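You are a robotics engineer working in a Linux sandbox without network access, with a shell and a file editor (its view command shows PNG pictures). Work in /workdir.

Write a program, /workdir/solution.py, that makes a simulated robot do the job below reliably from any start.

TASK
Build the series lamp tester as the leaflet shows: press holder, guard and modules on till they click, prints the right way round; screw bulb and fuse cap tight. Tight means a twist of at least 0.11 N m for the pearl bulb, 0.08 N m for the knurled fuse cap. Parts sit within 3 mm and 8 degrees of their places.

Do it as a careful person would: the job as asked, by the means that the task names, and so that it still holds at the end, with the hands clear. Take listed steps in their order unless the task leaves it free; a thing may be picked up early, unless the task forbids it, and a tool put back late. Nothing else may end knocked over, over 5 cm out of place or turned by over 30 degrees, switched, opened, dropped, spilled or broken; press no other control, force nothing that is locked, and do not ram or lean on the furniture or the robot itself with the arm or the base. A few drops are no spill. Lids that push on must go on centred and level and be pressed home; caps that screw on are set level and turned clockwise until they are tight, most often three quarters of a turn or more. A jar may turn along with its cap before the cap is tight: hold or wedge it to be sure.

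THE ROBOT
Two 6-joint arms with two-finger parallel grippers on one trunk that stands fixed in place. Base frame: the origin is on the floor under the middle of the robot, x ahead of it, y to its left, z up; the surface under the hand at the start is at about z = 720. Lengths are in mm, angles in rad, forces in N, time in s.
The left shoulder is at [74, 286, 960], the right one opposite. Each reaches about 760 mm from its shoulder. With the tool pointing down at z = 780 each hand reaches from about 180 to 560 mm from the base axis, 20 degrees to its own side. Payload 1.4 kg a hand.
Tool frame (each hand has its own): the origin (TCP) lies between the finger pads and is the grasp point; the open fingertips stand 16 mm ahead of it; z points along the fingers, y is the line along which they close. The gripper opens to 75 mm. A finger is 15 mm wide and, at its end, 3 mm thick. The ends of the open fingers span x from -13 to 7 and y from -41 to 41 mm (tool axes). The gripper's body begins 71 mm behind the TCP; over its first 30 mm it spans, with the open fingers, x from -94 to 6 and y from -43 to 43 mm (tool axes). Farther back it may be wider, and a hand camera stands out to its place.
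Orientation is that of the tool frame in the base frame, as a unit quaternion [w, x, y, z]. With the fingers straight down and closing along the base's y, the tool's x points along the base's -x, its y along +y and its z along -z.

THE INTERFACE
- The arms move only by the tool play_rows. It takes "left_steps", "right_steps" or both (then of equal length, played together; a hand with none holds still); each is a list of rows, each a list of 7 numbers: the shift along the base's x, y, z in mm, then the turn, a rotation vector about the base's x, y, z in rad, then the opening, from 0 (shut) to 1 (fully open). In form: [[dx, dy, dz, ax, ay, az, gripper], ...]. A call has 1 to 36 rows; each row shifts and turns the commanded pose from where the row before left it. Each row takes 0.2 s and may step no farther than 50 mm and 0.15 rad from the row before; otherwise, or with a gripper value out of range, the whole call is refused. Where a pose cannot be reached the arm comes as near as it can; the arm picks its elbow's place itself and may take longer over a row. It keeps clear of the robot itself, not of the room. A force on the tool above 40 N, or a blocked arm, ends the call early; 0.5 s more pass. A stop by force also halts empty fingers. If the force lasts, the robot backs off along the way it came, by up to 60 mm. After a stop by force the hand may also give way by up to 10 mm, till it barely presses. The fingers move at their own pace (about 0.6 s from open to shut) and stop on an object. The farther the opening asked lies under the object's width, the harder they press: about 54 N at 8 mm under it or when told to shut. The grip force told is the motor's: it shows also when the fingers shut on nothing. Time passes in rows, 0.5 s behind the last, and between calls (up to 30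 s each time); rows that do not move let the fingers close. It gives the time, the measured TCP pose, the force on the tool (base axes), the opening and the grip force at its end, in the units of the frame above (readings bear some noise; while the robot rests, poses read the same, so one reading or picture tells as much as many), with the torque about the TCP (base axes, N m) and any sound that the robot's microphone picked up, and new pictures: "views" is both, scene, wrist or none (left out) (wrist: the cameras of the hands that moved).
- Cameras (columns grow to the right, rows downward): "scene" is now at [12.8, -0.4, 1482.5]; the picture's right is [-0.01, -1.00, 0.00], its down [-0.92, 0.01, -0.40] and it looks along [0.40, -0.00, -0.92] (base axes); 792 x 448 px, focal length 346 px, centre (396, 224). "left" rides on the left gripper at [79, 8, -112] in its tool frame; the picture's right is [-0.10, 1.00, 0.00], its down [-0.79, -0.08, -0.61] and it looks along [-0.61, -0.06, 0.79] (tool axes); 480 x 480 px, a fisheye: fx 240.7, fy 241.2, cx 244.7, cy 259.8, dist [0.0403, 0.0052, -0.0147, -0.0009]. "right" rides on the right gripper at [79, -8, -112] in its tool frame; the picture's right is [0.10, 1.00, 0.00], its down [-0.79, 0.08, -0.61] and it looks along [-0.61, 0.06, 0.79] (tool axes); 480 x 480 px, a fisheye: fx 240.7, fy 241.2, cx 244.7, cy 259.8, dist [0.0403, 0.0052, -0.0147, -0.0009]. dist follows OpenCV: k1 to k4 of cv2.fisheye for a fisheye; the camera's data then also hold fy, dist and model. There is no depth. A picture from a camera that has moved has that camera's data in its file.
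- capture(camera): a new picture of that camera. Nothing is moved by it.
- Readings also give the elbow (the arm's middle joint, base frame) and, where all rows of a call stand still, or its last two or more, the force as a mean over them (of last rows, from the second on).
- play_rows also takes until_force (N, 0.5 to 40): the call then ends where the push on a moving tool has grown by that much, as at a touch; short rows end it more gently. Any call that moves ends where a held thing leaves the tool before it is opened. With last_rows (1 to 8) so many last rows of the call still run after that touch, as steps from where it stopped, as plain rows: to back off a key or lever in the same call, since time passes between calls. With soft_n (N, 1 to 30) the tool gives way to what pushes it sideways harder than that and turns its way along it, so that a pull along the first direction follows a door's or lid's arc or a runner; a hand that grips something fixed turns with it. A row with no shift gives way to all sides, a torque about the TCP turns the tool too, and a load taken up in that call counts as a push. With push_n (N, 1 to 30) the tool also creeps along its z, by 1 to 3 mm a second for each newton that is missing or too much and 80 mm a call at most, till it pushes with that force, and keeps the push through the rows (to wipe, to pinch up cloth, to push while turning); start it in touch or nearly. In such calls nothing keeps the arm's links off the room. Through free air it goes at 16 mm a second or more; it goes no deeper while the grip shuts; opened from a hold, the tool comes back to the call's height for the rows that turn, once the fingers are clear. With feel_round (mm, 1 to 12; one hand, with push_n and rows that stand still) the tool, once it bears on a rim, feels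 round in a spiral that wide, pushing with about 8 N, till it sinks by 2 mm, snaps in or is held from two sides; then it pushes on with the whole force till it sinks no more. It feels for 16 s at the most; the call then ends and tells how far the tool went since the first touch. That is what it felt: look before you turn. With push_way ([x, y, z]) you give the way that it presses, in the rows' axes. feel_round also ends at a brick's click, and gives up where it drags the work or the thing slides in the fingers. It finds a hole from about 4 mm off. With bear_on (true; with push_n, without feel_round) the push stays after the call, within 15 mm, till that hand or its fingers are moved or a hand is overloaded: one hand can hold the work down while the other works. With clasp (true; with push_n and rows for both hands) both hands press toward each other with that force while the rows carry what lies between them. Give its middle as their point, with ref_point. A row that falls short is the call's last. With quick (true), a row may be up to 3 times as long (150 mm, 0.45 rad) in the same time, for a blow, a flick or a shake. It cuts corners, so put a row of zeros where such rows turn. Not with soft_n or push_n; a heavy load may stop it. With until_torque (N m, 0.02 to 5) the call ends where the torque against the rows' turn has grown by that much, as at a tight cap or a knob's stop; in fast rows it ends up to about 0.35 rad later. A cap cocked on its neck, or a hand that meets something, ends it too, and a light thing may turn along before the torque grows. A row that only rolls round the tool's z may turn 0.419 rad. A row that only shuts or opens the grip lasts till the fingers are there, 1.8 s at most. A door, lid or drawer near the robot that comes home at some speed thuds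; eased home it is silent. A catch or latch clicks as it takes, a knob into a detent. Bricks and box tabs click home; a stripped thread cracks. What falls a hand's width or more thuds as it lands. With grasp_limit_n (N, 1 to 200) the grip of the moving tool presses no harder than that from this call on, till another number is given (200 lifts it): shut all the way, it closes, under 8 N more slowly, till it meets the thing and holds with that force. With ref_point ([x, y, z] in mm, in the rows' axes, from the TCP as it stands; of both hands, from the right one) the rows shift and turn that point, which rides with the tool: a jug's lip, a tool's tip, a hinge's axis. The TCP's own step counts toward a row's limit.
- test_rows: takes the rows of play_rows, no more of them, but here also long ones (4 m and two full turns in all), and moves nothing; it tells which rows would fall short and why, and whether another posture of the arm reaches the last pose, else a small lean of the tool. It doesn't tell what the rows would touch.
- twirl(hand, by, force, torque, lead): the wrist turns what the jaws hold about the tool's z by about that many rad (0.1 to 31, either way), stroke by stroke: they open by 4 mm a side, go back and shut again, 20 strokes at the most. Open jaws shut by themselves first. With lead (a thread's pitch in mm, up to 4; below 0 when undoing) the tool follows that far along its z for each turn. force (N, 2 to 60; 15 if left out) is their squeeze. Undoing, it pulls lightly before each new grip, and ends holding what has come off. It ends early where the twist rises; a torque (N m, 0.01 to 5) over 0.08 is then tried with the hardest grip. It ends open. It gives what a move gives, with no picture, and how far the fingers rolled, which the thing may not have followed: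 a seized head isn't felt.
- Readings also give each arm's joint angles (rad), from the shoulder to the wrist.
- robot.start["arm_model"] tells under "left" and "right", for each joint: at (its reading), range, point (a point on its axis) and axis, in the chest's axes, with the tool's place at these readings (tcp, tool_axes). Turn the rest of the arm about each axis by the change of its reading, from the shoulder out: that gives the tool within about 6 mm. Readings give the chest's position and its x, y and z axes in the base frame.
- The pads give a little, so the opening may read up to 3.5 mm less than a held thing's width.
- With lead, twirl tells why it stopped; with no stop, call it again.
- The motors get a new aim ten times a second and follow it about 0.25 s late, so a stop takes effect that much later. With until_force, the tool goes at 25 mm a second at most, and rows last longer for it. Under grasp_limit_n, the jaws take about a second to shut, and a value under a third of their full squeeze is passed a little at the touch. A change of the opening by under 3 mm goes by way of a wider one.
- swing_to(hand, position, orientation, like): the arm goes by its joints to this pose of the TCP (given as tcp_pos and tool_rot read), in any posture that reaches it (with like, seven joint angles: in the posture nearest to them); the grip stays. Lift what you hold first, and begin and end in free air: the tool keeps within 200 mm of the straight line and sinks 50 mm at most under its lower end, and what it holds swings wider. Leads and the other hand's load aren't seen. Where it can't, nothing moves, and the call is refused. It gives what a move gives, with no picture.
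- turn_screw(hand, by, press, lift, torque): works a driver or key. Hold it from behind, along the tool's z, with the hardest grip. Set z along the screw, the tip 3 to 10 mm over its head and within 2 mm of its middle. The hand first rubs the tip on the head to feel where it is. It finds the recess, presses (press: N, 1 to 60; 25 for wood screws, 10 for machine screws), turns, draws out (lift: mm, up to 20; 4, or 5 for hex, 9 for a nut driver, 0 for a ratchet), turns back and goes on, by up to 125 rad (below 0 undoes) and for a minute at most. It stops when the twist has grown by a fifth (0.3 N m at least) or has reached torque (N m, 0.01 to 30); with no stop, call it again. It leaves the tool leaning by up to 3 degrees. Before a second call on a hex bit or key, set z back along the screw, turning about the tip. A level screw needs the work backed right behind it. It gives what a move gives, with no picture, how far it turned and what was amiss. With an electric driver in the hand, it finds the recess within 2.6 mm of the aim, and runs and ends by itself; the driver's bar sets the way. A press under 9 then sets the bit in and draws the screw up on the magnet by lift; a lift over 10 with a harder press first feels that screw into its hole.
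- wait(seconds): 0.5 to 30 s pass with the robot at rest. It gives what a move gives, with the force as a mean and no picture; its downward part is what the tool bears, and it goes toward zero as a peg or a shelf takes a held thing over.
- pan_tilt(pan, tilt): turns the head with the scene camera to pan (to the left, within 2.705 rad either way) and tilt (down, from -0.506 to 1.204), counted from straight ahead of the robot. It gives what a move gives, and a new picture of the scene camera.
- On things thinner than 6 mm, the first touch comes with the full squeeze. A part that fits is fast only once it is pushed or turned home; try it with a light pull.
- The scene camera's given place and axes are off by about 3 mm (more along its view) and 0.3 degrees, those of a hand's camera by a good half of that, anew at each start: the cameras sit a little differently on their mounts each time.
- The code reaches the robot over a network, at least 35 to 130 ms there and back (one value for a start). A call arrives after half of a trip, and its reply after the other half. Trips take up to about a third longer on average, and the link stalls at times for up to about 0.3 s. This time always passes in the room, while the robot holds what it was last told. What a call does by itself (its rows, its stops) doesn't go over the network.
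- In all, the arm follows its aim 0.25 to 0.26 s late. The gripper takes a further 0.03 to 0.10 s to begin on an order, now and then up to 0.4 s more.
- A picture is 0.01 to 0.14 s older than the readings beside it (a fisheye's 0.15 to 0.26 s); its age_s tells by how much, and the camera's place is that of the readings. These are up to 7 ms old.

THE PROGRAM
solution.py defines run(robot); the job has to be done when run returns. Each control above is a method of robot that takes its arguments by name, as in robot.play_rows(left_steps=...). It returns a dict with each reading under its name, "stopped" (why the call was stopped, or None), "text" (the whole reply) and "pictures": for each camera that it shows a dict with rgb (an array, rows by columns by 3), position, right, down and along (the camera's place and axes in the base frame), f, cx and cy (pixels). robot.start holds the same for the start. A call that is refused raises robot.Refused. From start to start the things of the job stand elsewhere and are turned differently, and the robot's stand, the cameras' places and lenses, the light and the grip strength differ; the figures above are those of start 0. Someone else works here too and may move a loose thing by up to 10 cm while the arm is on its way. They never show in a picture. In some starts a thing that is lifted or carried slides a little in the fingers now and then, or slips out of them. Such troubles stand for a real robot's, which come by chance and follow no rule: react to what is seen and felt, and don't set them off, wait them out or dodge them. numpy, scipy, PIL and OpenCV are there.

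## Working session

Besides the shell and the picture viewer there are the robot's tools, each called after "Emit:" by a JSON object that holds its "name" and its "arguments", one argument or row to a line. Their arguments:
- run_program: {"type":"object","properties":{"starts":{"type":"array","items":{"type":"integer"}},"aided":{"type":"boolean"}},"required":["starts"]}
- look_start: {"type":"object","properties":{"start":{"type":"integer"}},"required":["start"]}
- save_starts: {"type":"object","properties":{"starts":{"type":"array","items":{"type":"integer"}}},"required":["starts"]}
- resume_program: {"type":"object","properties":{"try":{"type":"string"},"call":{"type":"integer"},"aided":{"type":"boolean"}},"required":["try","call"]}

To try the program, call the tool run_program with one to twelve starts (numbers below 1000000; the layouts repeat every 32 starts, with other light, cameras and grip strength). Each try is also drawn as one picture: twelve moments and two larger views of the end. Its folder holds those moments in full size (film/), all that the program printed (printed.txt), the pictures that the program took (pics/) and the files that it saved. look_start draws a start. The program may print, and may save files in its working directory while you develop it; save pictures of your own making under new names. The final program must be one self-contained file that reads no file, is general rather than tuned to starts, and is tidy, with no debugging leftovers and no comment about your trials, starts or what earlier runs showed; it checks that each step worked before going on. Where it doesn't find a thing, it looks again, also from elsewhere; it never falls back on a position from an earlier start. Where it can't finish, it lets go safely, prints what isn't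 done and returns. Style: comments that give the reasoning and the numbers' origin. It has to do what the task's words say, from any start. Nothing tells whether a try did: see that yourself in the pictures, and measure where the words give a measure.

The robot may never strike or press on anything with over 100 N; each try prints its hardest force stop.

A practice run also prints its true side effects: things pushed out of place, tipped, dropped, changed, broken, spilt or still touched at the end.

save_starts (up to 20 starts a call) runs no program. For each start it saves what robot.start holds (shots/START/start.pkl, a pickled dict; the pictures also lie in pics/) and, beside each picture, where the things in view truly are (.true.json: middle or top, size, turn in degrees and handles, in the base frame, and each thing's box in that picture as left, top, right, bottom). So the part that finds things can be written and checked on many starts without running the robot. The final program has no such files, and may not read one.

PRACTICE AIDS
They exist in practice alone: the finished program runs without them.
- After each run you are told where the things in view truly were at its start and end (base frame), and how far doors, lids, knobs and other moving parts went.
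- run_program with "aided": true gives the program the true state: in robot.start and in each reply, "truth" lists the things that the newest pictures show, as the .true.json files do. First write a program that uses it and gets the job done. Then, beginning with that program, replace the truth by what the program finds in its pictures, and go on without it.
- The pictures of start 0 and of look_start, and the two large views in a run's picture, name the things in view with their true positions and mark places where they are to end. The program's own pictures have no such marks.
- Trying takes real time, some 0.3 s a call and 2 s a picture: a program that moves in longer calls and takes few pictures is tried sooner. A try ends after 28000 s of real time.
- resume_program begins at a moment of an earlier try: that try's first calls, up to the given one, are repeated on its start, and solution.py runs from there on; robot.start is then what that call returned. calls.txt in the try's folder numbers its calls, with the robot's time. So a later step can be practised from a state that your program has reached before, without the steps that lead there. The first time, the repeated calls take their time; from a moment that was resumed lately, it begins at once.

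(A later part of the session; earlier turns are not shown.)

```bash
cd /workdir && cat src/p6_arm.py src/p7_plan.py
```

```text
# ---------------------------------------------------------------------------------- the arms

OPEN = 75.
# Measured on the arms, joint by joint: the stiffness (N m a rad), how far a moving joint trails
# its aim, and a dying shake that is just wide enough to break each joint's friction.
STIFFNESS = np.array([80, 80, 80, 10, 10, 10.])
LAG = np.array([4, 13, 9.5, 8.5, 8, 7]) / 1000
SHAKE = np.outer([1.5, 1.5, -1.3, -1.3, 1.1, 1.1, -.9, -.9, .7, .7, 0], [4.9, 14, -7, 7, 7, 7]) / 1000


def room(joints):
    """How far the joints stay from their limits; negative where they are beyond them or NaN."""
    return np.nan_to_num(np.minimum(joints - JOINT_LOW, JOINT_HIGH - joints).min(-1), nan=-1)


class Arm:
    """One arm: its readings, and moves that make up for its soft and sticking joints."""

    def __init__(self, robot, hand, rig):
        self.robot, self.hand, self.rig = robot, hand, rig
        self.reading = robot.start
        self.aim = self.joints              # where the joints would stand without friction
        self.adrift = np.ones(6, bool)      # the joints whose aim is only a guess
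        self.opening = OPEN
        self.part = self.held = None        # the part in the fingers, and its pose in the tool's frame
        self.gripped = 0.                   # how wide that part read when it was taken
        self.clicked = False

    @property
    def joints(self):
        w, x, y, z = self.reading[self.hand + '_tool_rot']
        return inverse(self.hand, pose(self.reading[self.hand + '_tcp_pos'], Rotation.from_quat([x, y, z, w]).as_matrix()))

    @property
    def width(self):
        return self.reading[self.hand + '_grip_width']

    @property
    def pose(self):
        return self.pose_at(self.joints)

    @property
    def load(self):
        """The held part's shape, where it is now."""
        return placed(self.part.shape, self.pose @ self.held) if self.part else []

    def pose_at(self, joints):
        return forward(self.hand, joints + self.rig.offsets(self.hand))

    def solve(self, T):
        return inverse(self.hand, T) - self.rig.offsets(self.hand)

    def raised(self, T, height):
        """T lifted straight up, and leant outward about its origin if it would be out of reach."""
        outward = unit((T[:3, 3] - shoulder(self.hand)) * [1, 1, 0])
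        leant = np.array([nudge(T, np.r_[Z * height, np.cross(outward, Z) * tilt]) for tilt in np.arange(0, .7, .02)])
        return leant[np.minimum(room(self.solve(leant)), .15).argmax()]

    def play(self, path, still=1, views='none', **options):
        """Aims the joints along the path.  Returns whether the robot played it to its end."""
        steps = []
        for joints in path:
            step = gap(forward(self.hand, joints), forward(self.hand, self.aim))
            count = int(max(np.linalg.norm(step[:3]) / 45, np.linalg.norm(step[3:]) / .14)) + 1     # a row's limits
            steps += [step / count] * count
            self.aim = joints
        rows = [[*map(float, step), float(min(1, self.opening / OPEN))] for step in steps + [np.zeros(6)] * still]
        for first in range(0, len(rows), 36):
            options[self.hand + '_steps'] = rows[first:first + 36]
            try:
                self.reading = self.robot.play_rows(views=views, **options)
            except self.robot.Refused as refusal:
                self.aim, self.adrift = self.joints, np.ones(6, bool)
                raise Trouble(f'a move was refused ({refusal})') from refusal
            self.clicked |= any(line.startswith('heard') and 'snap' in line for line in self.reading['text'].split('\n'))
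            stopped = self.reading['stopped']
            if stopped:                     # the robot now aims at the pose it has
                self.aim, self.adrift = self.joints, np.ones(6, bool)
            if self.part and ('left the tool' in (stopped or '') or self.width < self.gripped - 3.5):
                name, self.part = self.part.name, None
                raise Trouble(f'the {name} slipped out of the fingers')
            if stopped:
                return False
        return True

    def line(self, start, T, pace=1.):
        """Joints, row by row, that take the tool straight from those at start to pose T."""
        end = self.solve(T)
        if room(end) < -.02:
            raise Trouble('a pose is out of reach')
        A = forward(self.hand, start)
        step = gap(forward(self.hand, end), A)
        count = int(max(np.linalg.norm(step[:3]) / 30, np.linalg.norm(step[3:]) / .1, abs(end - start).max() / .12) / pace) + 1
        shares = np.arange(1, count + 1) / count
        blend = start + np.outer(shares, end - start)
        straight = inverse(self.hand, np.array([pose(A[:3, 3] + share * step[:3], forward(self.hand, joints)[:3, :3])
                                                for share, joints in zip(shares, blend)]))
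        return straight if room(straight).min() > -.02 else blend

    def follow(self, path, free=True, **options):
        """Takes the joints along the path, each aimed ahead by its lag.  free: nothing is touched."""
        start = self.joints
        lead, aims = self.aim - start, []
        for joints, step in zip(path, np.diff(np.vstack([start, path]), axis=0)):
            lead = lead + np.minimum(abs(step) / .003, 1) * (LAG * np.sign(step) - lead)
            aims.append(joints + lead)
        done = self.play(aims, **options)
        if done and free:
            if not alike(self.pose, self.pose_at(path[-1]), 35, .15):
                return False
            # A joint that has moved trails by its lag; what it missed beyond that is sag.
            moved = (abs(self.joints - start) > .012) & (abs(lead) > .9 * LAG)
            self.aim = self.aim + moved * np.where(self.adrift, 1, .4) * (self.joints - path[-1])
            self.adrift &= ~moved
        return done

    def move(self, *poses, pace=1., free=True):
        path = [self.joints]
        for T in poses:
            path += list(self.line(path[-1], T, pace))
        if not self.follow(path[1:], free) and free:
            raise Trouble(f'the {self.hand} arm did not get there ({self.reading["stopped"] or "it fell short"})')

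    def shake(self, T):
        return self.play(self.solve(T) + SHAKE)

    def land(self, T, within):
        """Comes to rest close to T.  A sticking joint can't make small steps, but settles near its aim when shaken."""
        if not alike(T, self.pose, 8, .03):
            self.move(T, pace=.7)
        foot = self.held if self.part else pose()
        for _ in range(4):
            if alike(T @ foot, self.pose @ foot, (within, within, 1.8), .012):
                break
            if self.shake(T):
                self.aim = self.aim + np.where(self.adrift, 1, .5) * (self.joints - self.aim)
                self.adrift[:] = False

    def push(self, force):
        """Bears straight down with this force from where the tool is, by the joints' stiffness."""
        joints = self.joints
        aim = joints - jacobian(self.hand, joints)[2] / 1000 * force / STIFFNESS
        return self.play(np.linspace(self.aim, aim, 5)[1:], still=2)

    def set_fingers(self, opening, **options):
        self.part, self.opening = None, opening
        self.play([], still=2, **options)

    def look(self):
        """A picture with the arm at rest; one taken on the move would be older than the readings."""
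        for _ in range(4):
            before = self.joints
            self.play([], views='wrist')
            if abs(self.joints - before).max() < .004:
                break
        opening = max(self.width, 14)       # or the fingers' masks would cover the thin fuse
        return View(self.reading['pictures'][self.hand], self.hand, self.joints, opening, self.rig)


# ---------------------------------------------------------------------------------- planning

PAD_MIDDLE = np.array([1.5, 0, 10.5])       # 5.5 mm from a finger's end and from both its edges
SPARE = 14.                                 # by how much the fingers open wider than a part
REGRIP = 3.                                 # the cost of setting a part down and taking it anew


def gripper_points():
    """Points on the shut gripper, in the tool's frame; the fourth column is -1 or 1 on a finger.

    The fingers, the camera and the wrist's motor were measured in the other hand's pictures.
    """
    points = [(x, side * y, z, side) for side in (-1, 1)
              for z, back in ((16, -4), (9, -10), (2, -16), (-9, -25), (-21, -35), (-40, -55), (-57, -90))
              for x in np.linspace(back, 7, int((7 - back) / (9 - z / 4)) + 2) for y in (0, 3 + (16 - z) * .31)]
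    points += [(x, y, z, 0) for x in (-94, -60, -27, 8) for y in (-43, -14, 14, 43) for z in (-71, -101)]
    points += [(x, y, z, 0) for x in (50, 77, 99) for y in (-19, 19) for z in (-111, -133)]
    points += [(x - 44, y, z, 0) for x, y, _ in outline((192,), 40)[0] for z in (-145, -210)]
    return np.array(points)


GRIPPER = gripper_points()
# Away from the fingertips the gripper's shape and place are less sure, so it keeps up to 8 mm more off.
MARGIN = np.clip((9 - GRIPPER[:, 2]) / 8, 0, 8)


def gripper(T, opening):
    """The gripper's points for an array of tool poses and openings."""
    points = GRIPPER[:, :3] + np.multiply.outer(np.asarray(opening) / 2, np.outer(GRIPPER[:, 3], Y))
    return points @ T[..., :3, :3].swapaxes(-1, -2) + T[..., None, :3, 3]


def clearance(obstacles, points, margin=0):
    """For each set of points: how far it stays from the obstacles and the table."""
    middle = points.mean((0, 1))
    radius = np.linalg.norm(points - middle, axis=-1).max()
    near = [solid for solid in obstacles if solid.distance(middle) < radius + 25]
    return (np.minimum(distance(near, points), points[..., 2] - TABLE) - margin).min(-1)


@lru_cache(None)
def grips(part):
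    """The ways to hold a part: tool poses in its frame, its widths there, and their costs.

    The fingers always close across the part's axis, on two flats or on a diameter.
    """
    found = []
    for rank, (low, high, widths) in enumerate(part.holds):
        for quarter, pitch, back in itertools.product(range(max(1, 4 // len(part.symmetry))), np.arange(-30, 30) * np.pi / 30, (0, 5)):
            corner = 5.5 * (abs(np.cos(pitch)) + abs(np.sin(pitch)))
            height = low + corner if abs(pitch) < np.pi / 2 else high - corner
            # Holding it 5 mm short keeps the fingertips off the table when a thin part lies there.
            grip = turn(Z * quarter * np.pi / 2) @ tool((-back * np.sign(pitch), 0, height), 0, pitch) @ pose(-PAD_MIDDLE)
            width = widths[-1 + quarter % 2]
            if distance(part.shape, gripper(grip, width + 1.5)).min() > 0:
                found.append((grip, width, rank + back / 5))
    return [np.array(column) for column in zip(*found)]


class Planner:
    """Chooses hands, grips, places for a change of grip, and ways through the air."""

    def __init__(self, bench, arms):
        self.bench, self.arms = bench, arms

    def obstacles(self, but):
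        return self.bench.fixtures() + self.bench.parts(but)

    def costs(self, arm, part, T, tools, widths, seated=False, least=0):
        """What it costs to hold the part at pose T, for each of its symmetric turns and each tool pose in its frame."""
        tools = T @ part.symmetry[:, None] @ tools
        rise = part.mouth + part.over + 8 if seated else part.sunk + 10
        joints = arm.solve(tools)
        slack = np.minimum(room(joints), room(arm.solve(up(tools, rise))))
        tilt, slope = np.arccos(np.clip(-tools[..., 2, 2], -1, 1)), tools[..., 2, 1]
        # An upright tool sees and feels best, and a stretched elbow wavers; both count most at the seat.
        cost = (2.5 if seated else 1) * (tilt ** 2 + .8 * np.fmax(0, -.4 - joints[..., 2]) ** 2)
        cost += 5 * slope ** 2 + (np.maximum(0, .3 - slack) / .2) ** 2
        possible = (slack > .03 + least / 100) & (tilt < 1.15) & (abs(slope) < .4)
        cost[~possible] = np.inf
        if possible.any():
            opening = np.minimum(np.broadcast_to(widths, cost.shape)[possible] + SPARE, OPEN)
            clear = clearance(self.obstacles(part), gripper(tools[possible], opening), MARGIN)
            cost[possible] += np.where(clear > least, (np.maximum(0, 1.5 - clear) / 2) ** 2, np.inf)
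        return cost

    def grip_costs(self, part, T, seated=False):
        """The costs for each arm, symmetric turn and grip."""
        tools, widths, own = grips(part)
        return np.array([self.costs(arm, part, T, tools, widths, seated) + own / 2 for arm in self.arms])

    def stops(self, part, tumbled):
        """Poses on free places of the table, in easy reach, at which the part could be set down."""
        places = grid(range(320, 521, 20), range(-440, 441, 20), TABLE).reshape(-1, 3)
        places = places[distance(self.obstacles(part), places + 8 * Z) > 60]
        spots = {tuple(min(places, key=lambda place: np.hypot(place[0] - 340, place[1] - y))) for y in (-300, -120, 0, 120, 300)}
        return [pose(spot) @ T for spot in sorted(spots) for T in part.stances(30, tumbled)]

    def prospects(self, part, tumbled):
        """The stops, the cost of getting the part home from each, and the same for each arm and grip
        by way of a stop and straight.  A print can be read only on an upright part, so one that has
        a print goes straight home only from there.
        """
        stops = self.stops(part, tumbled)
        at_stops = np.array([self.grip_costs(part, T).min(1) for T in stops])
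        straight = self.grip_costs(part, self.bench.seat(part), seated=True).min(1)
        ready = np.array([upright(T) or not part.light for T in stops])[:, None, None]
        by_stop = np.full_like(straight, np.inf)
        for _ in range(4):
            from_stops = REGRIP + (at_stops + np.minimum(by_stop, np.where(ready, straight, np.inf))).min((1, 2))
            by_stop = (at_stops + from_stops[:, None, None]).min(0)
        return stops, from_stops, by_stop, straight

    def pick(self, part):
        """The arm, the tool's pose in the part's frame, and the part's width, for picking it up."""
        T = self.bench.loose[part]
        _, _, onward, straight = self.prospects(part, not upright(T))
        if upright(T) or not part.light:
            onward = np.minimum(onward, straight)
        total = self.grip_costs(part, T) + onward[:, None]
        if np.isinf(total.min()):
            raise Trouble(f'no grip gets the {part.name} home from where it is')
        arm, spin, grip = np.unravel_index(total.argmin(), total.shape)
        return self.arms[arm], part.symmetry[spin] @ grips(part)[0][grip], grips(part)[1][grip]

    def destination(self, arm, taken_at, home=True):
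        """Where the held part goes next: its pose, and whether that is its seat.  Failing all else it goes back."""
        part, grip, tumbled = arm.part, inv(arm.held)[None], not upright(taken_at)
        stops, onward, _, _ = self.prospects(part, tumbled)
        options = [(T, False, cost) for T, cost in zip(stops, onward) if np.isfinite(cost)]
        options += [(self.bench.seat(part), True, 0)] * (home and not (tumbled and part.light))
        # The true grip is a little off the planned one; fingertips that touch down early do no harm.
        total = np.array([self.costs(arm, part, T, grip, arm.gripped, seated, -3)[:, 0] + cost for T, seated, cost in options])
        if not np.isfinite(total).any():
            return taken_at, False
        option, spin = np.unravel_index(total.argmin(), total.shape)
        return options[option][0] @ part.symmetry[spin], options[option][1]

    def stroke(self, part, longest):
        """The arm, grip, width and falling angles of the best stroke on a seated part, of so many 15 degree steps at most."""
        costs = self.grip_costs(part, self.bench.seat(part), seated=True)
        options = []
        for steps in range(min(2, longest), longest + 1):
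            worst = np.max([np.roll(costs, k, 1) for k in range(steps + 1)], 0) + 10 / (steps + 1)  # short ones need more regrips
            options.append((worst.min(), steps, np.unravel_index(worst.argmin(), worst.shape)))
        cost, steps, (arm, spin, grip) = min(options)
        if np.isinf(cost):
            raise Trouble(f'no hand can work on the {part.name} in its seat')
        angles = (spin - np.arange(3 * steps + 1) / 3) * 2 * np.pi / len(part.symmetry)
        return self.arms[arm], grips(part)[0][grip], grips(part)[1][grip], angles

    def route(self, arm, goal):
        """Poses that lead up, across and down to the goal, as low as leaves 20 mm of room on the way across."""
        start, step = arm.pose, gap(goal, arm.pose)
        if np.hypot(*step[:2]) < 20 and np.linalg.norm(step[3:]) < .15:
            return [goal]
        obstacles = self.obstacles(arm.part)
        load = carry(arm.held, hull(arm.part.shape)) if arm.part else np.zeros((0, 3))
        options = []
        for height in np.arange(min(start[2, 3], goal[2, 3]), 1030, 15):
            ends = [arm.raised(T, height - T[2, 3]) if height > T[2, 3] else T for T in (start, goal)]
            if room(arm.solve(np.array(ends))).min() < -.02:
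                continue
            way = np.array([ends[0]] + [arm.pose_at(joints) for joints in arm.line(arm.solve(ends[0]), ends[1], .6)])
            points = np.concatenate([gripper(way, max(arm.width, arm.opening)), [carry(T, load) for T in way]], 1)
            clear = clearance(obstacles, points).min()
            options.append((min(clear, 20) - height / 100, ends))
            if clear >= 20:
                break
        if not options:
            raise Trouble('a pose is out of reach')
        return max(options, key=lambda option: option[0])[1] + [goal]
```

```bash
cd /workdir && cat src/p8_job.py
```

```text
# ----------------------------------------------------------------------------------- the job

# For the left hand (x, y, yaw, tilt): between them these views cover its half of the table twice.
OUTLOOKS = ((370, 390, .4, 0), (550, 350, 0, .3), (520, 120, -.3, .3), (370, 90, 0, 0))
CLOSE_LOOK = 55     # this far over a grip, the fingertips are 20 mm or more over any part
SURE = .17          # from close by, parts score 0.3 to 0.5 and clutter up to 0.12


class Job:
    def __init__(self, robot):
        self.bench = Bench()
        self.arms = [Arm(robot, hand, self.bench.rig) for hand in SIDE]
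        self.planner = Planner(self.bench, self.arms)
        self.out = list(self.arms)          # the arms that are not parked
        self.surveys = 0
        self.taken_at = None                # the pose at which the held part was picked up
        self.fast = None                    # the last part that clicked or came tight

    @property
    def carrier(self):
        return next((arm for arm in self.arms if arm.part), None)

    def park(self, but=None):
        for arm in [arm for arm in self.out if arm is not but]:
            arm.move(*self.planner.route(arm, tool((300, 400 * SIDE[arm.hand], 960))))
            self.out.remove(arm)

    def travel(self, arm, goal):
        """Only one arm at a time is out, so they never meet."""
        self.park(but=arm)
        self.out = [arm]
        arm.move(*self.planner.route(arm, goal))

    def look(self, arm):
        """A picture, and the case's pose in it if that shows."""
        self.bench.rig.age(arm.hand)
        view = arm.look()
        masked = view.without(arm.load, 6)
        case = self.bench.track(masked, 'case', .15)
        view.camera = masked.camera
        return view, case

    def survey(self, wanted):
        """Finds everything anew.  From the second time on, the wanted part may have tumbled."""
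        bench, views = self.bench, []
        shift = rot(Z * 2.4 * self.surveys) @ X * 25 * (self.surveys > 0)       # other views each time
        for arm in self.arms:
            side = SIDE[arm.hand]
            for x, y, yaw, tilt in OUTLOOKS:
                outlook = tool(shift + (x, y * side, 930), yaw * side, tilt)
                self.travel(arm, arm.raised(outlook, 50 if arm.part else 0))
                bench.rig.age(arm.hand)
                views.append(arm.look().without(arm.load, 6))
        self.park()
        self.surveys += 1
        in_mouth = bench.entered(wanted)
        bench.loose = {}
        bench.find_landmarks(views)
        if 'case' not in bench.found:
            raise Trouble('the case is not to be seen')
        if in_mouth:
            bench.loose[wanted] = up(bench.seat(wanted), 2)
        # Big parts come first, so that their edges are not taken for small ones.
        for part in sorted(PARTS, key=lambda part: -np.ptp(hull(part.shape), axis=0).prod()):
            if part not in bench.fitted and not (part is wanted and (in_mouth or self.carrier)):
                sure, T = bench.search(views, part)
                if sure < 1.5 * SURE and part is wanted and self.surveys > 1:
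                    sure, T = bench.search(views, part, tumbled=True)
                    if sure < SURE and self.surveys % 2:        # it may be in its mouth after all
                        sure, T = SURE, up(bench.seat(part), 2)
                #@ dbg('survey', part, T, f'{sure:.2f}')
                if sure > SURE / 2:
                    bench.loose[part] = T

    def approach(self, part):
        """Brings a hand over the part and finds it there, or within the 10 cm by which it may have been moved."""
        bench = self.bench
        if part not in bench.loose:
            raise Trouble(f'the {part.name} is not to be seen')
        arm, grip, width = self.planner.pick(part)
        for _ in range(5):
            expected, looker = bench.loose[part], arm
            arm.opening = OPEN
            self.travel(arm, arm.raised(expected @ grip, CLOSE_LOOK))
            view, _ = self.look(arm)
            place = carry(expected, part.middle)
            for reach in (40, 140):
                sure, T = bench.search([view], part, not upright(expected), place, reach)
                #@ dbg('close', part, T, f'{sure:.2f} reach {reach}')
                if sure > SURE:
                    break
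            else:
                bench.let_down.append((part, expected[:3, 3]))
                raise Trouble(f'the {part.name} is not where it was')
            bench.loose[part] = bench.turn_right(view, part, T) if part.light and upright(T) else T
            #@ part.light and dbg('print', part, bench.loose[part], f'{bench.contrast(view, part, bench.loose[part]):.2f}')
            arm, grip, width = self.planner.pick(part)
            if arm is looker and np.linalg.norm(carry(T, part.middle) - place) < 25:
                return arm, grip, width
        raise Trouble(f'the {part.name} cannot be pinned down')

    def grasp(self, arm, part, width, squeeze):
        arm.set_fingers(0, grasp_limit_n=squeeze)
        #@ dbg('width', None, None, arm.hand, arm.width, 'tilt', round(np.degrees(np.arccos(-arm.pose[2, 2]))))
        if not -4.5 < arm.width - width < 2:                # the pads give by up to 3.5 mm
            arm.set_fingers(width + SPARE)
            raise Trouble(f'the fingers did not close on the {part.name}')

    def fetch(self, part):
        bench = self.bench
        arm, grip, width = self.approach(part)
        T = bench.loose[part]
        arm.opening = width + SPARE
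        self.travel(arm, arm.raised(T @ grip, CLOSE_LOOK))
        arm.move(up(T @ grip, 10), T @ grip, pace=.5, free=False)
        found = fit(arm.look(), part.shape, T, doubt([2, 2, 1.5, .01, .01, .03]), scenery=bench.fixtures(), spacing=2)
        #@ dbg('at', part, found.pose, f'{found.score:.2f}/{found.count} moved {g6(gap(found.pose, T))} arm off {g6(gap(arm.pose, found.pose @ grip))}')
        if found.score < .5:
            raise Trouble(f'the {part.name} is not between the fingers')
        arm.land(found.pose @ grip, 1.8)
        held = inv(arm.pose) @ found.pose
        self.grasp(arm, part, width, part.squeeze)
        arm.part, arm.held, arm.gripped = part, held, arm.width
        self.taken_at = found.pose
        del bench.loose[part]
        arm.move(up(arm.pose, part.sunk + 10), pace=.4)

    def inspect(self, arm, view):
        """Measures how the held part sits in the fingers.  Returns the line of sight.

        A picture tells little along that line, so there the old figure stands unless the part has clearly slid.
        """
        guess, shape = arm.pose @ arm.held, arm.part.shape
        scenery = self.bench.fixtures() if arm.part.over else ()        # the bulb hides some of the guard
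        sight = unit(guess[:3, 3] - view.camera[:3, 3])
        cov = doubt([2, 2, 2, .015, .015, .015])
        cov[:3, :3] -= np.outer(sight, sight) * (2 ** 2 - .3 ** 2)
        found = fit(view, shape, guess, cov, (5, 3, 2, 2), scenery=scenery, spacing=2)
        if found.score < .65:
            cov = doubt([5, 2, 5, .02, .15, .02], arm.pose[:3, :3])
            slid = best_fit(view, shape, guess, cov, [up(guess, -drop) for drop in (0, 5, 10)], scenery)
            found = slid if slid.score > found.score + .2 else found
        #@ dbg('in hand', None, None, f'{found.score:.2f}/{found.count} {g6(gap(found.pose, guess))}')
        if found.score < .4:
            raise Trouble(f'the {arm.part.name} does not show in the fingers')
        arm.held = inv(arm.pose) @ found.pose
        return sight

    def let_go(self, arm, T):
        """Leaves the held part at pose T and lifts the hand off it."""
        part = arm.part
        arm.push(0)
        arm.set_fingers(arm.gripped + SPARE)
        self.bench.loose[part] = T
        arm.move(up(arm.pose, 8), arm.raised(arm.pose, CLOSE_LOOK), pace=.6)

    def set_down(self, arm, T):
        self.travel(arm, arm.raised(T @ inv(arm.held), arm.part.sunk + 25))
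        with suppress(Trouble):             # if the picture shows nothing sure, the old figure has to do
            self.inspect(arm, self.look(arm)[0])
        goal = T @ inv(arm.held)
        arm.land(up(goal, 8), 3)
        arm.move(up(goal, -4), pace=.3, free=False)         # the soft arm makes a newton of those 4 mm
        self.let_go(arm, T)

    def insert(self, arm, T):
        """Puts the held part into its mouth: it hovers 3 mm over that till a picture shows it in line, then goes down."""
        bench, part = self.bench, arm.part
        in_case = inv(bench.rig.landmark('case')) @ T
        hover, stuck, misses = part.mouth + part.over + 3, False, 0
        self.travel(arm, arm.raised(T @ inv(arm.held), hover + 22))
        for attempt in range(30):
            view, case = self.look(arm)
            if case is None:
                raise Trouble('the case is not where it was')
            sight = self.inspect(arm, view)
            # If it keeps missing, the error is likely where the picture is blind: toward or away from the camera.
            seat = pose(unit(sight * [1, 1, 0]) * (0, 0, 0, 1.5, -1.5, 3, -3)[misses % 7]) @ case @ in_case
            offset = gap(arm.pose @ arm.held, seat)
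            #@ dbg('STUCK' if stuck else 'offset', part, arm.pose @ arm.held, g6(offset))
            if stuck and -4 < offset[2] - part.mouth < 8:
                # It stands on the rim, and that tells how far along the line of sight it is.
                arm.held = inv(arm.pose) @ pose(sight * (part.mouth - offset[2]) / sight[2]) @ arm.pose @ arm.held
                offset[2] = part.mouth
            goal = seat @ inv(arm.held)
            if stuck:
                arm.move(up(arm.pose, 4), pace=.5, free=False)
                hover, stuck, misses = min(hover, max(offset[2], part.mouth) + 3), False, misses + 1
            elif abs(offset[2] - hover) < 3 and np.all(abs(offset[:2]) < part.play + attempt / 40):
                stuck = not self.go_in(arm, goal)
                if not stuck:
                    return goal
                continue
            arm.land(up(goal, hover), .6 * part.play)
        arm.move(up(arm.pose, 10), free=False)
        raise Trouble(f'the {part.name} does not go into its mouth')

    def go_in(self, arm, goal):
        """Aims 11 mm under the mouth, which makes some 3 N if the part stands on the rim; then it is shaken."""
        def inside():
            #@ dbg('went', None, None, g6(gap(arm.pose, goal)))
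            return arm.clicked or gap(arm.pose, goal)[2] < arm.part.mouth - 4
        arm.clicked = False
        arm.move(up(goal, arm.part.mouth - 11), pace=.3, free=False)
        if not inside():
            arm.shake(up(goal, arm.part.mouth - 11))
        return inside()

    def press_home(self, arm):
        """The catches take some 12 N.  At 35 N the robot would stop by itself."""
        for force in (8, 14, 20):
            if not arm.clicked:
                arm.push(force)
                #@ dbg('push', None, None, force, arm.clicked, arm.pose[2, 3].round(1))
        return arm.clicked

    def deliver(self, arm):
        bench, part = self.bench, arm.part
        T, seated = self.planner.destination(arm, self.taken_at)
        #@ dbg('to', None, None, seated, T[:3, 3].round(), T[2, :3].round(1))
        if not seated:
            return self.set_down(arm, T)
        start = part.thread[0] * part.thread[1] if part.thread else 0
        try:
            goal = self.insert(arm, T)
            if not arm.clicked:
                arm.move(up(goal, start - 3), pace=.3, free=False)
            if part.press and self.press_home(arm):
                self.fast = part
        except Trouble:
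            if not arm.part and np.linalg.norm(gap(arm.pose @ arm.held, T)[:2]) < 5:
                bench.loose[part] = up(T, 2)            # it slipped right over its mouth, so look there first
            raise
        self.let_go(arm, up(bench.seat(part), start))
        self.check(arm, part)

    def check(self, arm, part):
        """Measures how deep the part sits in its mouth.  If it is home and fast, it counts as fitted."""
        bench = self.bench
        view, case = self.look(arm)
        if case is None:
            raise Trouble('the case is not where it was')
        del bench.loose[part]
        height = bench.depth(view, part, case @ pose(part.seat))
        if height is None:
            raise Trouble(f'the {part.name} is not in its mouth')
        if height < 2 and (self.fast is part or not (part.press or part.thread)):
            bench.fitted.append(part)
        else:
            bench.loose[part] = up(bench.seat(part), height)

    def visit(self, part, steps):
        """Brings the best hand for a stroke over a part that is in its mouth, and checks on it."""
        arm, grip, width, angles = self.planner.stroke(part, steps)
        arm.opening = width + SPARE
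        self.travel(arm, arm.raised(self.bench.loose[part] @ turn(Z * angles[0]) @ grip, CLOSE_LOOK))
        self.check(arm, part)
        return arm, grip, width, angles

    def press(self, part):
        """Presses a part that is in its mouth home, with the fingertips on its rim."""
        arm, grip, width, angles = self.visit(part, 0)
        if not (part.press and self.bench.entered(part)):
            return
        goal = up(self.bench.loose[part] @ turn(Z * angles[0]) @ grip, part.press[0] - part.holds[0][0])
        arm.set_fingers(width - part.press[1])
        arm.land(up(goal, 4), .8)
        arm.clicked = False
        arm.move(up(goal, -4), pace=.3, free=False)
        self.press_home(arm)
        self.fast = part                    # it clicked, or was pressed so firmly that it must have done so before
        arm.push(0)
        arm.move(up(arm.pose, 8), arm.raised(arm.pose, 40), pace=.6)
        arm.set_fingers(width + SPARE)
        self.check(arm, part)

    def screw(self, part):
        """Turns the part clockwise about the upright, stroke by stroke, till a fresh grip soon meets the twist."""
        bench = self.bench
        pitch, turns, twist, squeeze = part.thread
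        arm, grip, width, angles = self.visit(part, 7)
        if not bench.entered(part):
            return
        seat, height = bench.seat(part), bench.over_seat(part)

        def arc(angles, height):
            return arm.solve(np.array([up(seat, height) @ turn(Z * angle) @ grip for angle in angles]))
        arm.move(*(up(seat, height + rise) @ turn(Z * angles[0]) @ grip for rise in (10, 0)), pace=.5)
        for _ in range(int((turns + 1.5) * 2 * np.pi / np.ptp(angles))):
            self.grasp(arm, part, width, squeeze)
            before = arm.pose
            ran_free = arm.follow(arc(angles[1:], height - 2), free=False, until_torque=twist)
            turned = -yaw_of(arm.pose @ inv(before))
            #@ dbg('stroke', part, None, ran_free, round(turned, 2), 'of', np.ptp(angles).round(2), 'h', round(height, 1), 'w', arm.width, arm.reading[arm.hand + '_grip_force'], arm.reading[arm.hand + '_ft_torque'])
            arm.set_fingers(width + SPARE)
            if not ran_free and turned < .5:
                self.fast = part
                break
            height = max(0, height - pitch * turned / 2 / np.pi)
            arm.follow(arc(angles[angles > angles[0] - max(turned, .1)][::-1], height))
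        arm.move(up(arm.pose, 8), arm.raised(arm.pose, CLOSE_LOOK), pace=.6)
        self.check(arm, part)

    def install(self, part):
        """Takes the next step for the part, whatever state it is in, till it is fitted."""
        for _ in range(12):
            if self.carrier:
                self.deliver(self.carrier)
            elif not self.bench.entered(part):
                self.fetch(part)
            elif part.thread:
                self.screw(part)
            else:
                self.press(part)
            if part in self.bench.fitted:
                return
        raise Trouble(f'the {part.name} does not get home')

    def build(self):
        """Fits the parts in the leaflet's order.  After any trouble it surveys the table again."""
        for part in PARTS:
            for attempt in range(8):
                try:
                    if attempt or not self.surveys:
                        self.survey(part)
                    if attempt > 1 and self.carrier:        # this grip has failed twice: take it afresh
                        self.set_down(self.carrier, self.planner.destination(self.carrier, self.taken_at, home=False)[0])
                    self.install(part)
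                    print(f'the {part.name} is fitted')
                    break
                except Trouble as trouble:
                    print(f'{trouble}; looking again')
            else:
                return

    def finish(self):
        """Puts back what a hand still holds, and takes both hands clear."""
        with suppress(Trouble):
            if self.carrier:
                self.set_down(self.carrier, self.taken_at)
        with suppress(Trouble):
            self.park()
        missing = [part.name for part in PARTS if part not in self.bench.fitted]
        print(f'not done: {", ".join(missing)}' if missing else 'the lamp tester is built')


def run(robot):
    job = Job(robot)
    job.build()
    job.finish()
```

```bash
cd /workdir && cat dev/u.py dev/wrap.py go.sh src/build.py; cat dev/k1.py dev/k4.py dev/k5.py
```

```text
import sys,pickle,glob,time; sys.path.insert(0,'/workdir')
from mont import mont
from sol import *
np.set_printoptions(linewidth=200,suppress=True,precision=2)
def load(run):
    log=pickle.load(open(f'/workdir/runs/{run}/log.pkl','rb'))
    for d in log:
        for c,p in d['pictures'].items(): p['rgb']=cv2.imdecode(p['rgb'],1)
    return log
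def qread(d,h):
    w,x,y,z=d[h+'_tool_rot']; return inverse(h,pose(d[h+'_tcp_pos'],Rotation.from_quat([x,y,z,w]).as_matrix()))
def mkview(d,rig,h=None):
    h=h or d['hand']; return View(d['pictures'][h],h,qread(d,h),max(14,d[h+'_grip_width']),rig)
TN={'voltmeter':'voltmeter','switch':'switch module','outlet':'outlet module','fuse':'beige fuse','fuse cap':'knurled fuse cap','lamp holder':'lamp holder','bulb':'pearl bulb','guard':'bulb guard','case':'tester case','left pad':'lamp parts pad','right pad':'module pad','leaflet':'lamp tester leaflet'}
PN={p.name:p for p in PARTS}
def truths(log):
    T={}
    for d in log:
        for t in d.get('truth') or []: T.setdefault(t['name'],t)
    return {k:T[n] for k,n in TN.items() if n in T}
def tpose(n,t):
    R=rot(Z*np.radians(t['yaw']+90)); c=t['centre'][:2]
    if n=='case': return pose(c+[770],R)
    if 'pad' in n: return pose(c+[t['foot_top_z'][1]],R)
    if n=='leaflet': return pose(c+[720],R)@pose([-96,0,0])
    return pose(c+[t['foot_top_z'][0]],R)
def fmt(g): return f"{g[:3].round(1)} {np.degrees(g[3:]).round(1)}"
def draw(view,items,scale=2,box=None,g=.7):
    im=cv2.resize((255*(view.lens['rgb'][...,::-1]/255.)**g).astype(np.uint8),None,fx=scale,fy=scale,interpolation=cv2.INTER_CUBIC)
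    for shape,T in items:
        p=view.edges(shape,T)[1]
        for q,m in zip(p,view.sees(p)):
            if np.all(abs(q)<2000): cv2.circle(im,tuple(int(a) for a in np.round(((q+.5)*scale-.5)*16)),10,(0,255,255) if m else (255,0,0),-1,cv2.LINE_AA,4)
    if box:
        c=np.round((p.min(0)+p.max(0))/2*scale).astype(int); r=int(box*scale)
        im=cv2.copyMakeBorder(im,r,r,r,r,0)[max(0,c[1]):max(0,c[1])+2*r,max(0,c[0]):max(0,c[0])+2*r]
    return im
SURVEYS=sorted(p.split('/')[-1] for p in glob.glob('/workdir/runs/014_*'))+['013_start%d'%k for k in (7,8,10,11,13,24)]
def survey(run):
    log=load(run); rig=Rig()
    L=[d for d in log if d['tag']=='survey' and d['hand'] in d['pictures']]
    if run<'014': keep=L
    else: keep=[d for d,e in zip(L,L[1:]+[None]) if e is None or e['hand']!=d['hand'] or np.linalg.norm(np.subtract(e[e['hand']+'_tcp_pos'],d[d['hand']+'_tcp_pos']))>30]
    return rig,[mkview(d,rig) for d in keep],truths(log)

def restore(d):
    "bench and view of a logged picture"
    b=Bench(); b.rig.state=d['rig'].copy(); b.rig.cov=b.rig.cov*.01; b.found=list(LANDMARKS); b.table_shade=d['shade']
    b.fitted=[PN[n] for n in d['fitted']]; b.loose={PN[n]:T for n,T in d['loose'].items()}
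    return b,mkview(d,b.rig)
def crop(view,items,scale=5,r=55,g=.6,at=None):
    c=view.project(carry(items[0][1],Z*16) if at is None else at); M=np.array([[scale,0,(r-c[0])*scale],[0,scale,(r-c[1])*scale]])
    im=cv2.warpAffine((255*(view.lens['rgb'][...,::-1]/255.)**g).astype(np.uint8),M,(2*r*scale,2*r*scale),flags=cv2.INTER_CUBIC)
    for shape,T in items:
        p=view.edges(shape,T)[1]
        for q,m in zip(p,view.sees(p)):
            if np.all(abs(q)<2000): cv2.circle(im,tuple(int(a) for a in np.round((M@[*q,1])*16)),14,(0,255,255) if m else (255,0,0),-1,cv2.LINE_AA,4)
    return im
"dev wrapper: logs calls (with truth) while the program itself never sees the truth"
import pickle,time,cv2,sys,os
class Proxy:
    def __init__(s,robot):
        s._r=robot; s.Refused=robot.Refused; s.log=[]; s.truth={}; s.tag=''; s.t0=time.time(); s.extra=lambda:{}
        s.start=s._note('start',{},robot.start)
    def _note(s,fn,kw,r):
        for t in r.get('truth') or []: s.truth[t['name']]=t
        d={k:v for k,v in r.items() if k not in('pictures','arm_model','text')}
        hand=next((h for h in('left','right') if h+'_steps' in kw),None)
        notes=[l for l in r.get('text','').split('\n') if not l.startswith(('time_s','left','right','chest','head','stops so far'))]
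        d.update(tag=s.tag,hand=hand,fn=fn,kw=kw,notes=notes,wall=time.time()-s.t0,cpu=time.process_time(),**s.extra())
        d['pictures']={c:dict(p,rgb=cv2.imencode('.png',p['rgb'])[1]) for c,p in (r.get('pictures') or {}).items() if fn!='start'}
        s.log.append(d); s.last=d
        if fn!='start' and (r.get('stopped') or notes): print(f'   [{len(s.log)-1} {s.tag}]',r.get('stopped'),notes)
        return {k:v for k,v in r.items() if k!='truth'}
    def play_rows(s,**kw): return s._note('play_rows',kw,s._r.play_rows(**kw))
    def save(s): pickle.dump(s.log,open('log.pkl','wb'))
TN={'voltmeter':'voltmeter','switch':'switch module','outlet':'outlet module','fuse':'beige fuse','fuse cap':'knurled fuse cap','lamp holder':'lamp holder','bulb':'pearl bulb','guard':'bulb guard'}
def trial(sol,robot,only=None,body=None,cheat=False):
    "runs the job with logging; prints the estimates against the truth (in the case's frame)"
    import numpy as np, functools, traceback
    np.set_printoptions(linewidth=200,suppress=True,precision=2); cv2.setNumThreads(1)
    out=sys.stdout; sys.stdout=open('dbg.txt','w',buffering=1)
    if isinstance(only,dict): only=only.get(int(os.getcwd().split('start')[-1]))
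    if isinstance(only,str): only=[p.name for i,p in enumerate(sol.PARTS) if str(i) in only]
    r=Proxy(robot); job=sol.Job(r); b=job.bench
    r.extra=lambda:dict(rig=b.rig.state.copy(),held={a.hand:(a.part.name,a.held) for a in job.arms if a.part},fitted=[p.name for p in b.fitted],loose={p.name:T for p,T in b.loose.items()},shade=b.table_shade)
    def dbg(what,part,T,*a):
        s=''
        t=part and r.truth.get(TN[part.name]); c=r.truth.get('tester case')
        if t and c:
            R=sol.rot(sol.Z*np.radians(c['yaw']+90)); p=R.T@(np.array([*t['centre'][:2],t['foot_top_z'][0]])-[*c['centre'][:2],770])
            s=f"| true {(p-part.seat).round(0)} yaw {(t['yaw']-c['yaw']+180)%360-180:.0f} tilt {t['tilt']}"
            if T is not None and what in('survey','close','print','at'):
                E=sol.inv(b.rig.landmark('case'))@T; s=f"| err {(E[:3,3]-p).round(1)} yaw {(np.degrees(sol.yaw_of(E))-t['yaw']+c['yaw']+180)%360-180:.0f} tilt {np.degrees(np.arccos(min(1,E[2,2]))):.0f}/{t['tilt']}"
        print(f"{len(r.log)-1} t{r.last['time_s']:.0f} {what}",part.name if part else '',*a,s,flush=True)
    sol.dbg=dbg
    if cheat:
        real=b.search
        def search(views,part,*a,**k):
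            t=r.truth.get(TN[part.name]); c=r.truth.get('tester case')
            if len(views)==1 or job.surveys>1 or not t: return real(views,part,*a,**k)
            C=sol.pose([*c['centre'][:2],770],sol.rot(sol.Z*np.radians(c['yaw']+90)))
            return .9,b.rig.landmark('case')@sol.inv(C)@sol.pose([*t['centre'][:2],t['foot_top_z'][0]],sol.rot(sol.Z*np.radians(t['yaw']+90)))
        b.search=search
    for name in 'survey approach fetch set_down insert go_in press_home let_go check press screw'.split():
        def wrap(f,name=name):
            def g(*a,**k):
                old=r.tag; r.tag=name
                try: return f(*a,**k)
                finally: r.tag=old
            return g
        setattr(job,name,wrap(getattr(job,name)))
    try:
        if body: body(job,r)
        elif only:
            job.survey(sol.PARTS[0])
            for p in sol.PARTS:
                if p.name in only:
                    for k in range(2):
                        try:
                            if k: job.survey(p)
                            job.install(p); break
                        except sol.Trouble as e: print('TROUBLE',e)
        else: job.build()
        job.finish()
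    except Exception: traceback.print_exc(file=sys.stdout)
    finally:
        print('DONE',len(b.fitted),'sim',r.last['time_s'],'wall',round(time.time()-r.t0),'cpu',round(time.process_time())); r.save()
        sys.stdout=out; print('fitted',len(b.fitted))
#!/bin/sh
# builds, freezes a copy and points solution.py at it; $1 = extra arguments of trial()
cd /workdir && python3 src/build.py && cp dev/sol.py dev/sol_s.py && cat > solution.py <<EOT
import os, sys; os.environ['OPENBLAS_NUM_THREADS']='1'; sys.path.insert(0,'/workdir/dev')
import sol_s, wrap
def run(robot): wrap.trial(sol_s,robot,$1)
EOT
"lines that begin with '#@ ' are debug lines: live in dev/sol.py, stripped from dev/final.py"
import glob,re
s=''.join(open(f).read() for f in sorted(glob.glob('/workdir/src/p*.py'))).rstrip()+'\n'
open('/workdir/dev/final.py','w').write(re.sub(r'(?m)^ *#@ .*\n','',s))
open('/workdir/dev/sol.py','w').write(re.sub(r'(?m)^( *)#@ ',r'\1',s)+'''
def dbg(*a): pass
def g6(g): return f"{g[:3].round(1)} {np.degrees(g[3:]).round(1)}"
''')
"dataset: true camera poses from the case"
from u import *
from multiprocessing import Pool
cv2.setNumThreads(1)
def one(run):
    log=pickle.load(open(f'/workdir/runs/{run}/log.pkl','rb')); out=[]; tr={}; prev={}; dirs={h:np.zeros(6) for h in SIDE}
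    for k,d in enumerate(log):
        tr.update({t['name']:t for t in d.get('truth') or []}); h=d['hand']
        if not h: continue
        q=qread(d,h)
        if h in prev: dq=q-prev[h]; dirs[h]=np.where(abs(dq)>.006,np.sign(dq),dirs[h]); still=abs(dq).max()<.004
        else: still=False
        prev[h]=q
        if h not in d['pictures'] or not still or 'tester case' not in tr: continue
        e=next(e for e in log[k+1:]+[log[-1]] if e['rig'][18]>300)
        d['pictures'][h]['rgb']=cv2.imdecode(d['pictures'][h]['rgb'],1)
        b,v=restore(dict(d,rig=e['rig'],shade=e['shade'])); b.rig.cov*=5; c=tr['tester case']
        if h in d['held']: v=v.without(placed(PN[d['held'][h][0]].shape,forward(h,q+b.rig.offsets(h))@d['held'][h][1]),6)
        f=b.sight(v,'case',.3); d['pictures']=None
        if f.score<.85 or f.count<120: continue
        C=tpose('case',c)
        out.append(dict(run=run,k=k,hand=h,q=q,dirs=dirs[h].copy(),tag=d['tag'],held=d['held'].get(h,[None])[0],seen=inv(v.camera)@f.pose,cov=f.cov,C=C,count=f.count,score=f.score,ft=d[h+'_wrist_force']))
    return out
if __name__=='__main__':
    runs=[p.split('/')[-1] for pat in sys.argv[1:] for p in sorted(glob.glob('/workdir/runs/'+pat))]
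    S=sum(Pool(2).map(one,runs,1),[]); pickle.dump(S,open('cams.pkl','wb')); print(len(S))
    for r in runs: print(r,[sum(s['run']==r and s['hand']==h for s in S) for h in SIDE],{tuple(s['C'][:2,3])+(round(np.degrees(yaw_of(s['C']))),) for s in S if s['run']==r})
"global + per-arm parameters"
from k3 import *
import k3
PER=['off','mount','shift','tilt']
GL=dict(scale=[.02],back=[.004]*6,comp=[.1]*6,sgn=[.008]*6,links=[3]*18,tool=[3]*3+[1e-5]*3,gain=[.01]*6,tilt0=[.03]*2,shift0=[10]*3,off0=[.03]*6,mrot=[.01]*3)
def go(names,jn=.0015,show=False):
    names=['tilt0','shift0','off0']+names
    pri=dict(PRI,mount=[1.2,1.2,1.8]+[.003]*3,tilt=[.005,.007,1e-4]); sp=np.concatenate([pri[n] for n in PER]); sg=np.concatenate([GL[n] for n in names]); m=len(sp)
    sig=np.r_[np.tile(sp,len(G)),sg]; x=np.zeros(len(sig))
    def miss(s,y):
        P=dict(zip(PER+names,np.split(y,np.cumsum([len(pri[n]) for n in PER]+[len(GL[n]) for n in names])[:-1])))
        P['tilt']=P['tilt']+np.r_[P['tilt0']*[SIDE[s['hand']],1],0]; P['shift']=P['shift']+P['shift0']; P['off']=P['off']+P['off0']; P['mount']=P['mount']+np.r_[0,0,0,P.get('mrot',np.zeros(3))]
        seen=s['seen'].copy(); seen[:3,3]*=1+P.get('scale',[0])[0]
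        return gap(cam(s,P)@seen,s['C'])
    for it in range(4):
        H=np.diag(sig**-2.); b=-x/sig**2; R=[]; ev=0
        for s in S:
            i=m*G.index((s['run'],s['hand'])); idx=np.r_[i:i+m,m*len(G):len(x)]; y=x[idx]; r=miss(s,y)
            if it<2: s['J']=np.array([(miss(s,y+1e-5*e)-r)/1e-5 for e in np.eye(len(y))]).T
            J=s['J']; cov=s['cov']+J[:,:6]@J[:,:6].T*jn**2+doubt([.2,.2,.2,.0005,.0005,.0005]); w=np.linalg.inv(cov); c=r@w@r; w=w/(1+c/20)
            H[np.ix_(idx,idx)]+=J.T@w@J; b[idx]-=J.T@w@r; R.append(r); ev+=20*np.log(1+c/20)
        x=x+np.linalg.solve(H,b)
    R=np.array(R); M=x[:m*len(G)].reshape(-1,m); sd=np.sqrt(np.diag(np.linalg.inv(H)))[m*len(G):]; cuts=np.cumsum([len(GL[n]) for n in names])[:-1]
    o=f"{names[3:]} ev {ev+np.sum((x/sig)**2)+np.linalg.slogdet(H*np.outer(sig,sig))[1]:.0f} rms {R[:,:3].std(0)} {np.degrees(R[:,3:].std(0))} mount {M[:,6:9].mean(0)} {M[:,6:9].std(0)}"
    for n,v,e in zip(names,np.split(x[m*len(G):],cuts),np.split(sd,cuts)):
        k=1000 if max(GL[n])<1 else 1; o+=f'\n     {n} {(k*v).round(1)} ± {(k*e).round(1)}'
    print(o,flush=True); return M,x[m*len(G):]
if __name__=='__main__': Pool(2).map(go,[a.split('+') if a else [] for a in sys.argv[1:]],1)
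"mount from the fingers' edges"
from u import *
import os
if not os.path.exists('fing.pkl'):
    D=[]
    for path in sorted(glob.glob('/workdir/runs/01[4568]_*/log.pkl')):
        log=pickle.load(open(path,'rb'))
        for h in SIDE:
            L=[d for d in log[:24] if d['hand']==h and h in d['pictures'] and d[h+'_grip_width']>74]; out=[]
            for d,e in zip(L,L[1:]+[None]):
                if e is None or np.linalg.norm(np.subtract(e[h+'_tcp_pos'],d[h+'_tcp_pos']))>30: out.append((d['pictures'][h],d[h+'_grip_width']))
            D.append((path.split('/')[-2],h,out[:4]))
    pickle.dump(D,open('fing.pkl','wb'))
D=pickle.load(open('fing.pkl','rb'))
def view(h,p,w):
    v=View(dict(p,rgb=cv2.imdecode(p['rgb'],1)),h,np.zeros(6),w,Rig()); v.camera=mount(h); v.free[:]=1; return v
E=np.array([[(-7,.8,12),(-32,.8,-17)],[(7,3,13),(7,6.5,-4)]],float)
def measure(v,w,E,shift,reach):
    v.camera=mount(v.hand)@pose(shift); t=np.linspace(0,1,12)[:,None]
    P=np.array([(a+t*(b-a)+Y*w/2)*[1,s,1] for s in (-1,1) for a,b in E]); px=v.project(P)
    n=unit(np.gradient(px,axis=1)[...,::-1]*[-1,1]); out=np.array([-1,1,1,-1])[:,None,None]*-1
    n*=np.sign(np.sum(n*(v.project(P+Y*out)-px),-1))[...,None]
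    P,px,n=P.reshape(-1,3),px.reshape(-1,2),n.reshape(-1,2)
    off,g=v.nearest_edges(px,n,np.tile(TONES['dark'],(len(P),1)),reach)
    sl=np.einsum('ni,nij->nj',n,v.slopes(P))
    return off,g,-sl@v.camera[:3,:3],sl
def solve(vs,E):
    x=np.zeros(4)
    for reach in (8,4,2):
        off,g,J,sl=(np.concatenate(a) for a in zip(*[measure(v,w,E,x[:3],reach) for v,w in vs])); J=np.c_[J,-np.ones(len(J))]; off=off+x[3]; st=np.zeros(4)
        for sc in np.geomspace(reach,.5,6):
            W=np.clip(g/10,0,1)/(1+((off-J@st)/sc)**2)**2; pr=np.diag([.25,.25,.25,8])
            st=np.linalg.solve(J.T@(J*W[:,None])+pr,J.T@(W*off)-pr@x)
        x=x+st
    return x,np.median(((off-J@st)/abs(sl[:,1])).reshape(len(vs),4,12),0)
if __name__=='__main__':
    V=[(r,h,[(view(h,p,w),w) for p,w in L]) for r,h,L in D if L]; print(len(V))
    for it in range(4):
        out=[solve(vs,E) for r,h,vs in V]; M=np.array([o[0] for o in out]); m=M.mean(0)
        print('mean',m,'sd',M.std(0),[M[[h==k for _,h,_ in V]].mean(0) for k in SIDE])
        res=np.median([o[1] for o in out],0); res=(res[:2]+res[2:])/2; print(res)
        # take the mean shift and the mean residual into the model
        v,w=V[0][2][0]; _,_,J,sl=measure(v,w,E,np.zeros(3),2); d=((J@(m[:3]*[0,1,1])-m[3])/abs(sl[:,1])).reshape(4,12); res+=(d[:2]+d[2:])/2
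        for k,s in enumerate((-1,1)): c=np.polyfit(np.linspace(0,1,12),res[k],1); E[k,0,1]+=s*c[1]; E[k,1,1]+=s*(c[0]+c[1])
        print(E.round(2).tolist())
    print('single-picture scatter',np.std([solve([a],E)[0]-o[0] for (r,h,vs),o in list(zip(V,out))[::3] for a in vs],0))
    pickle.dump({(r,h):o[0] for (r,h,_),o in zip(V,out)},open('mounts.pkl','wb'))
```

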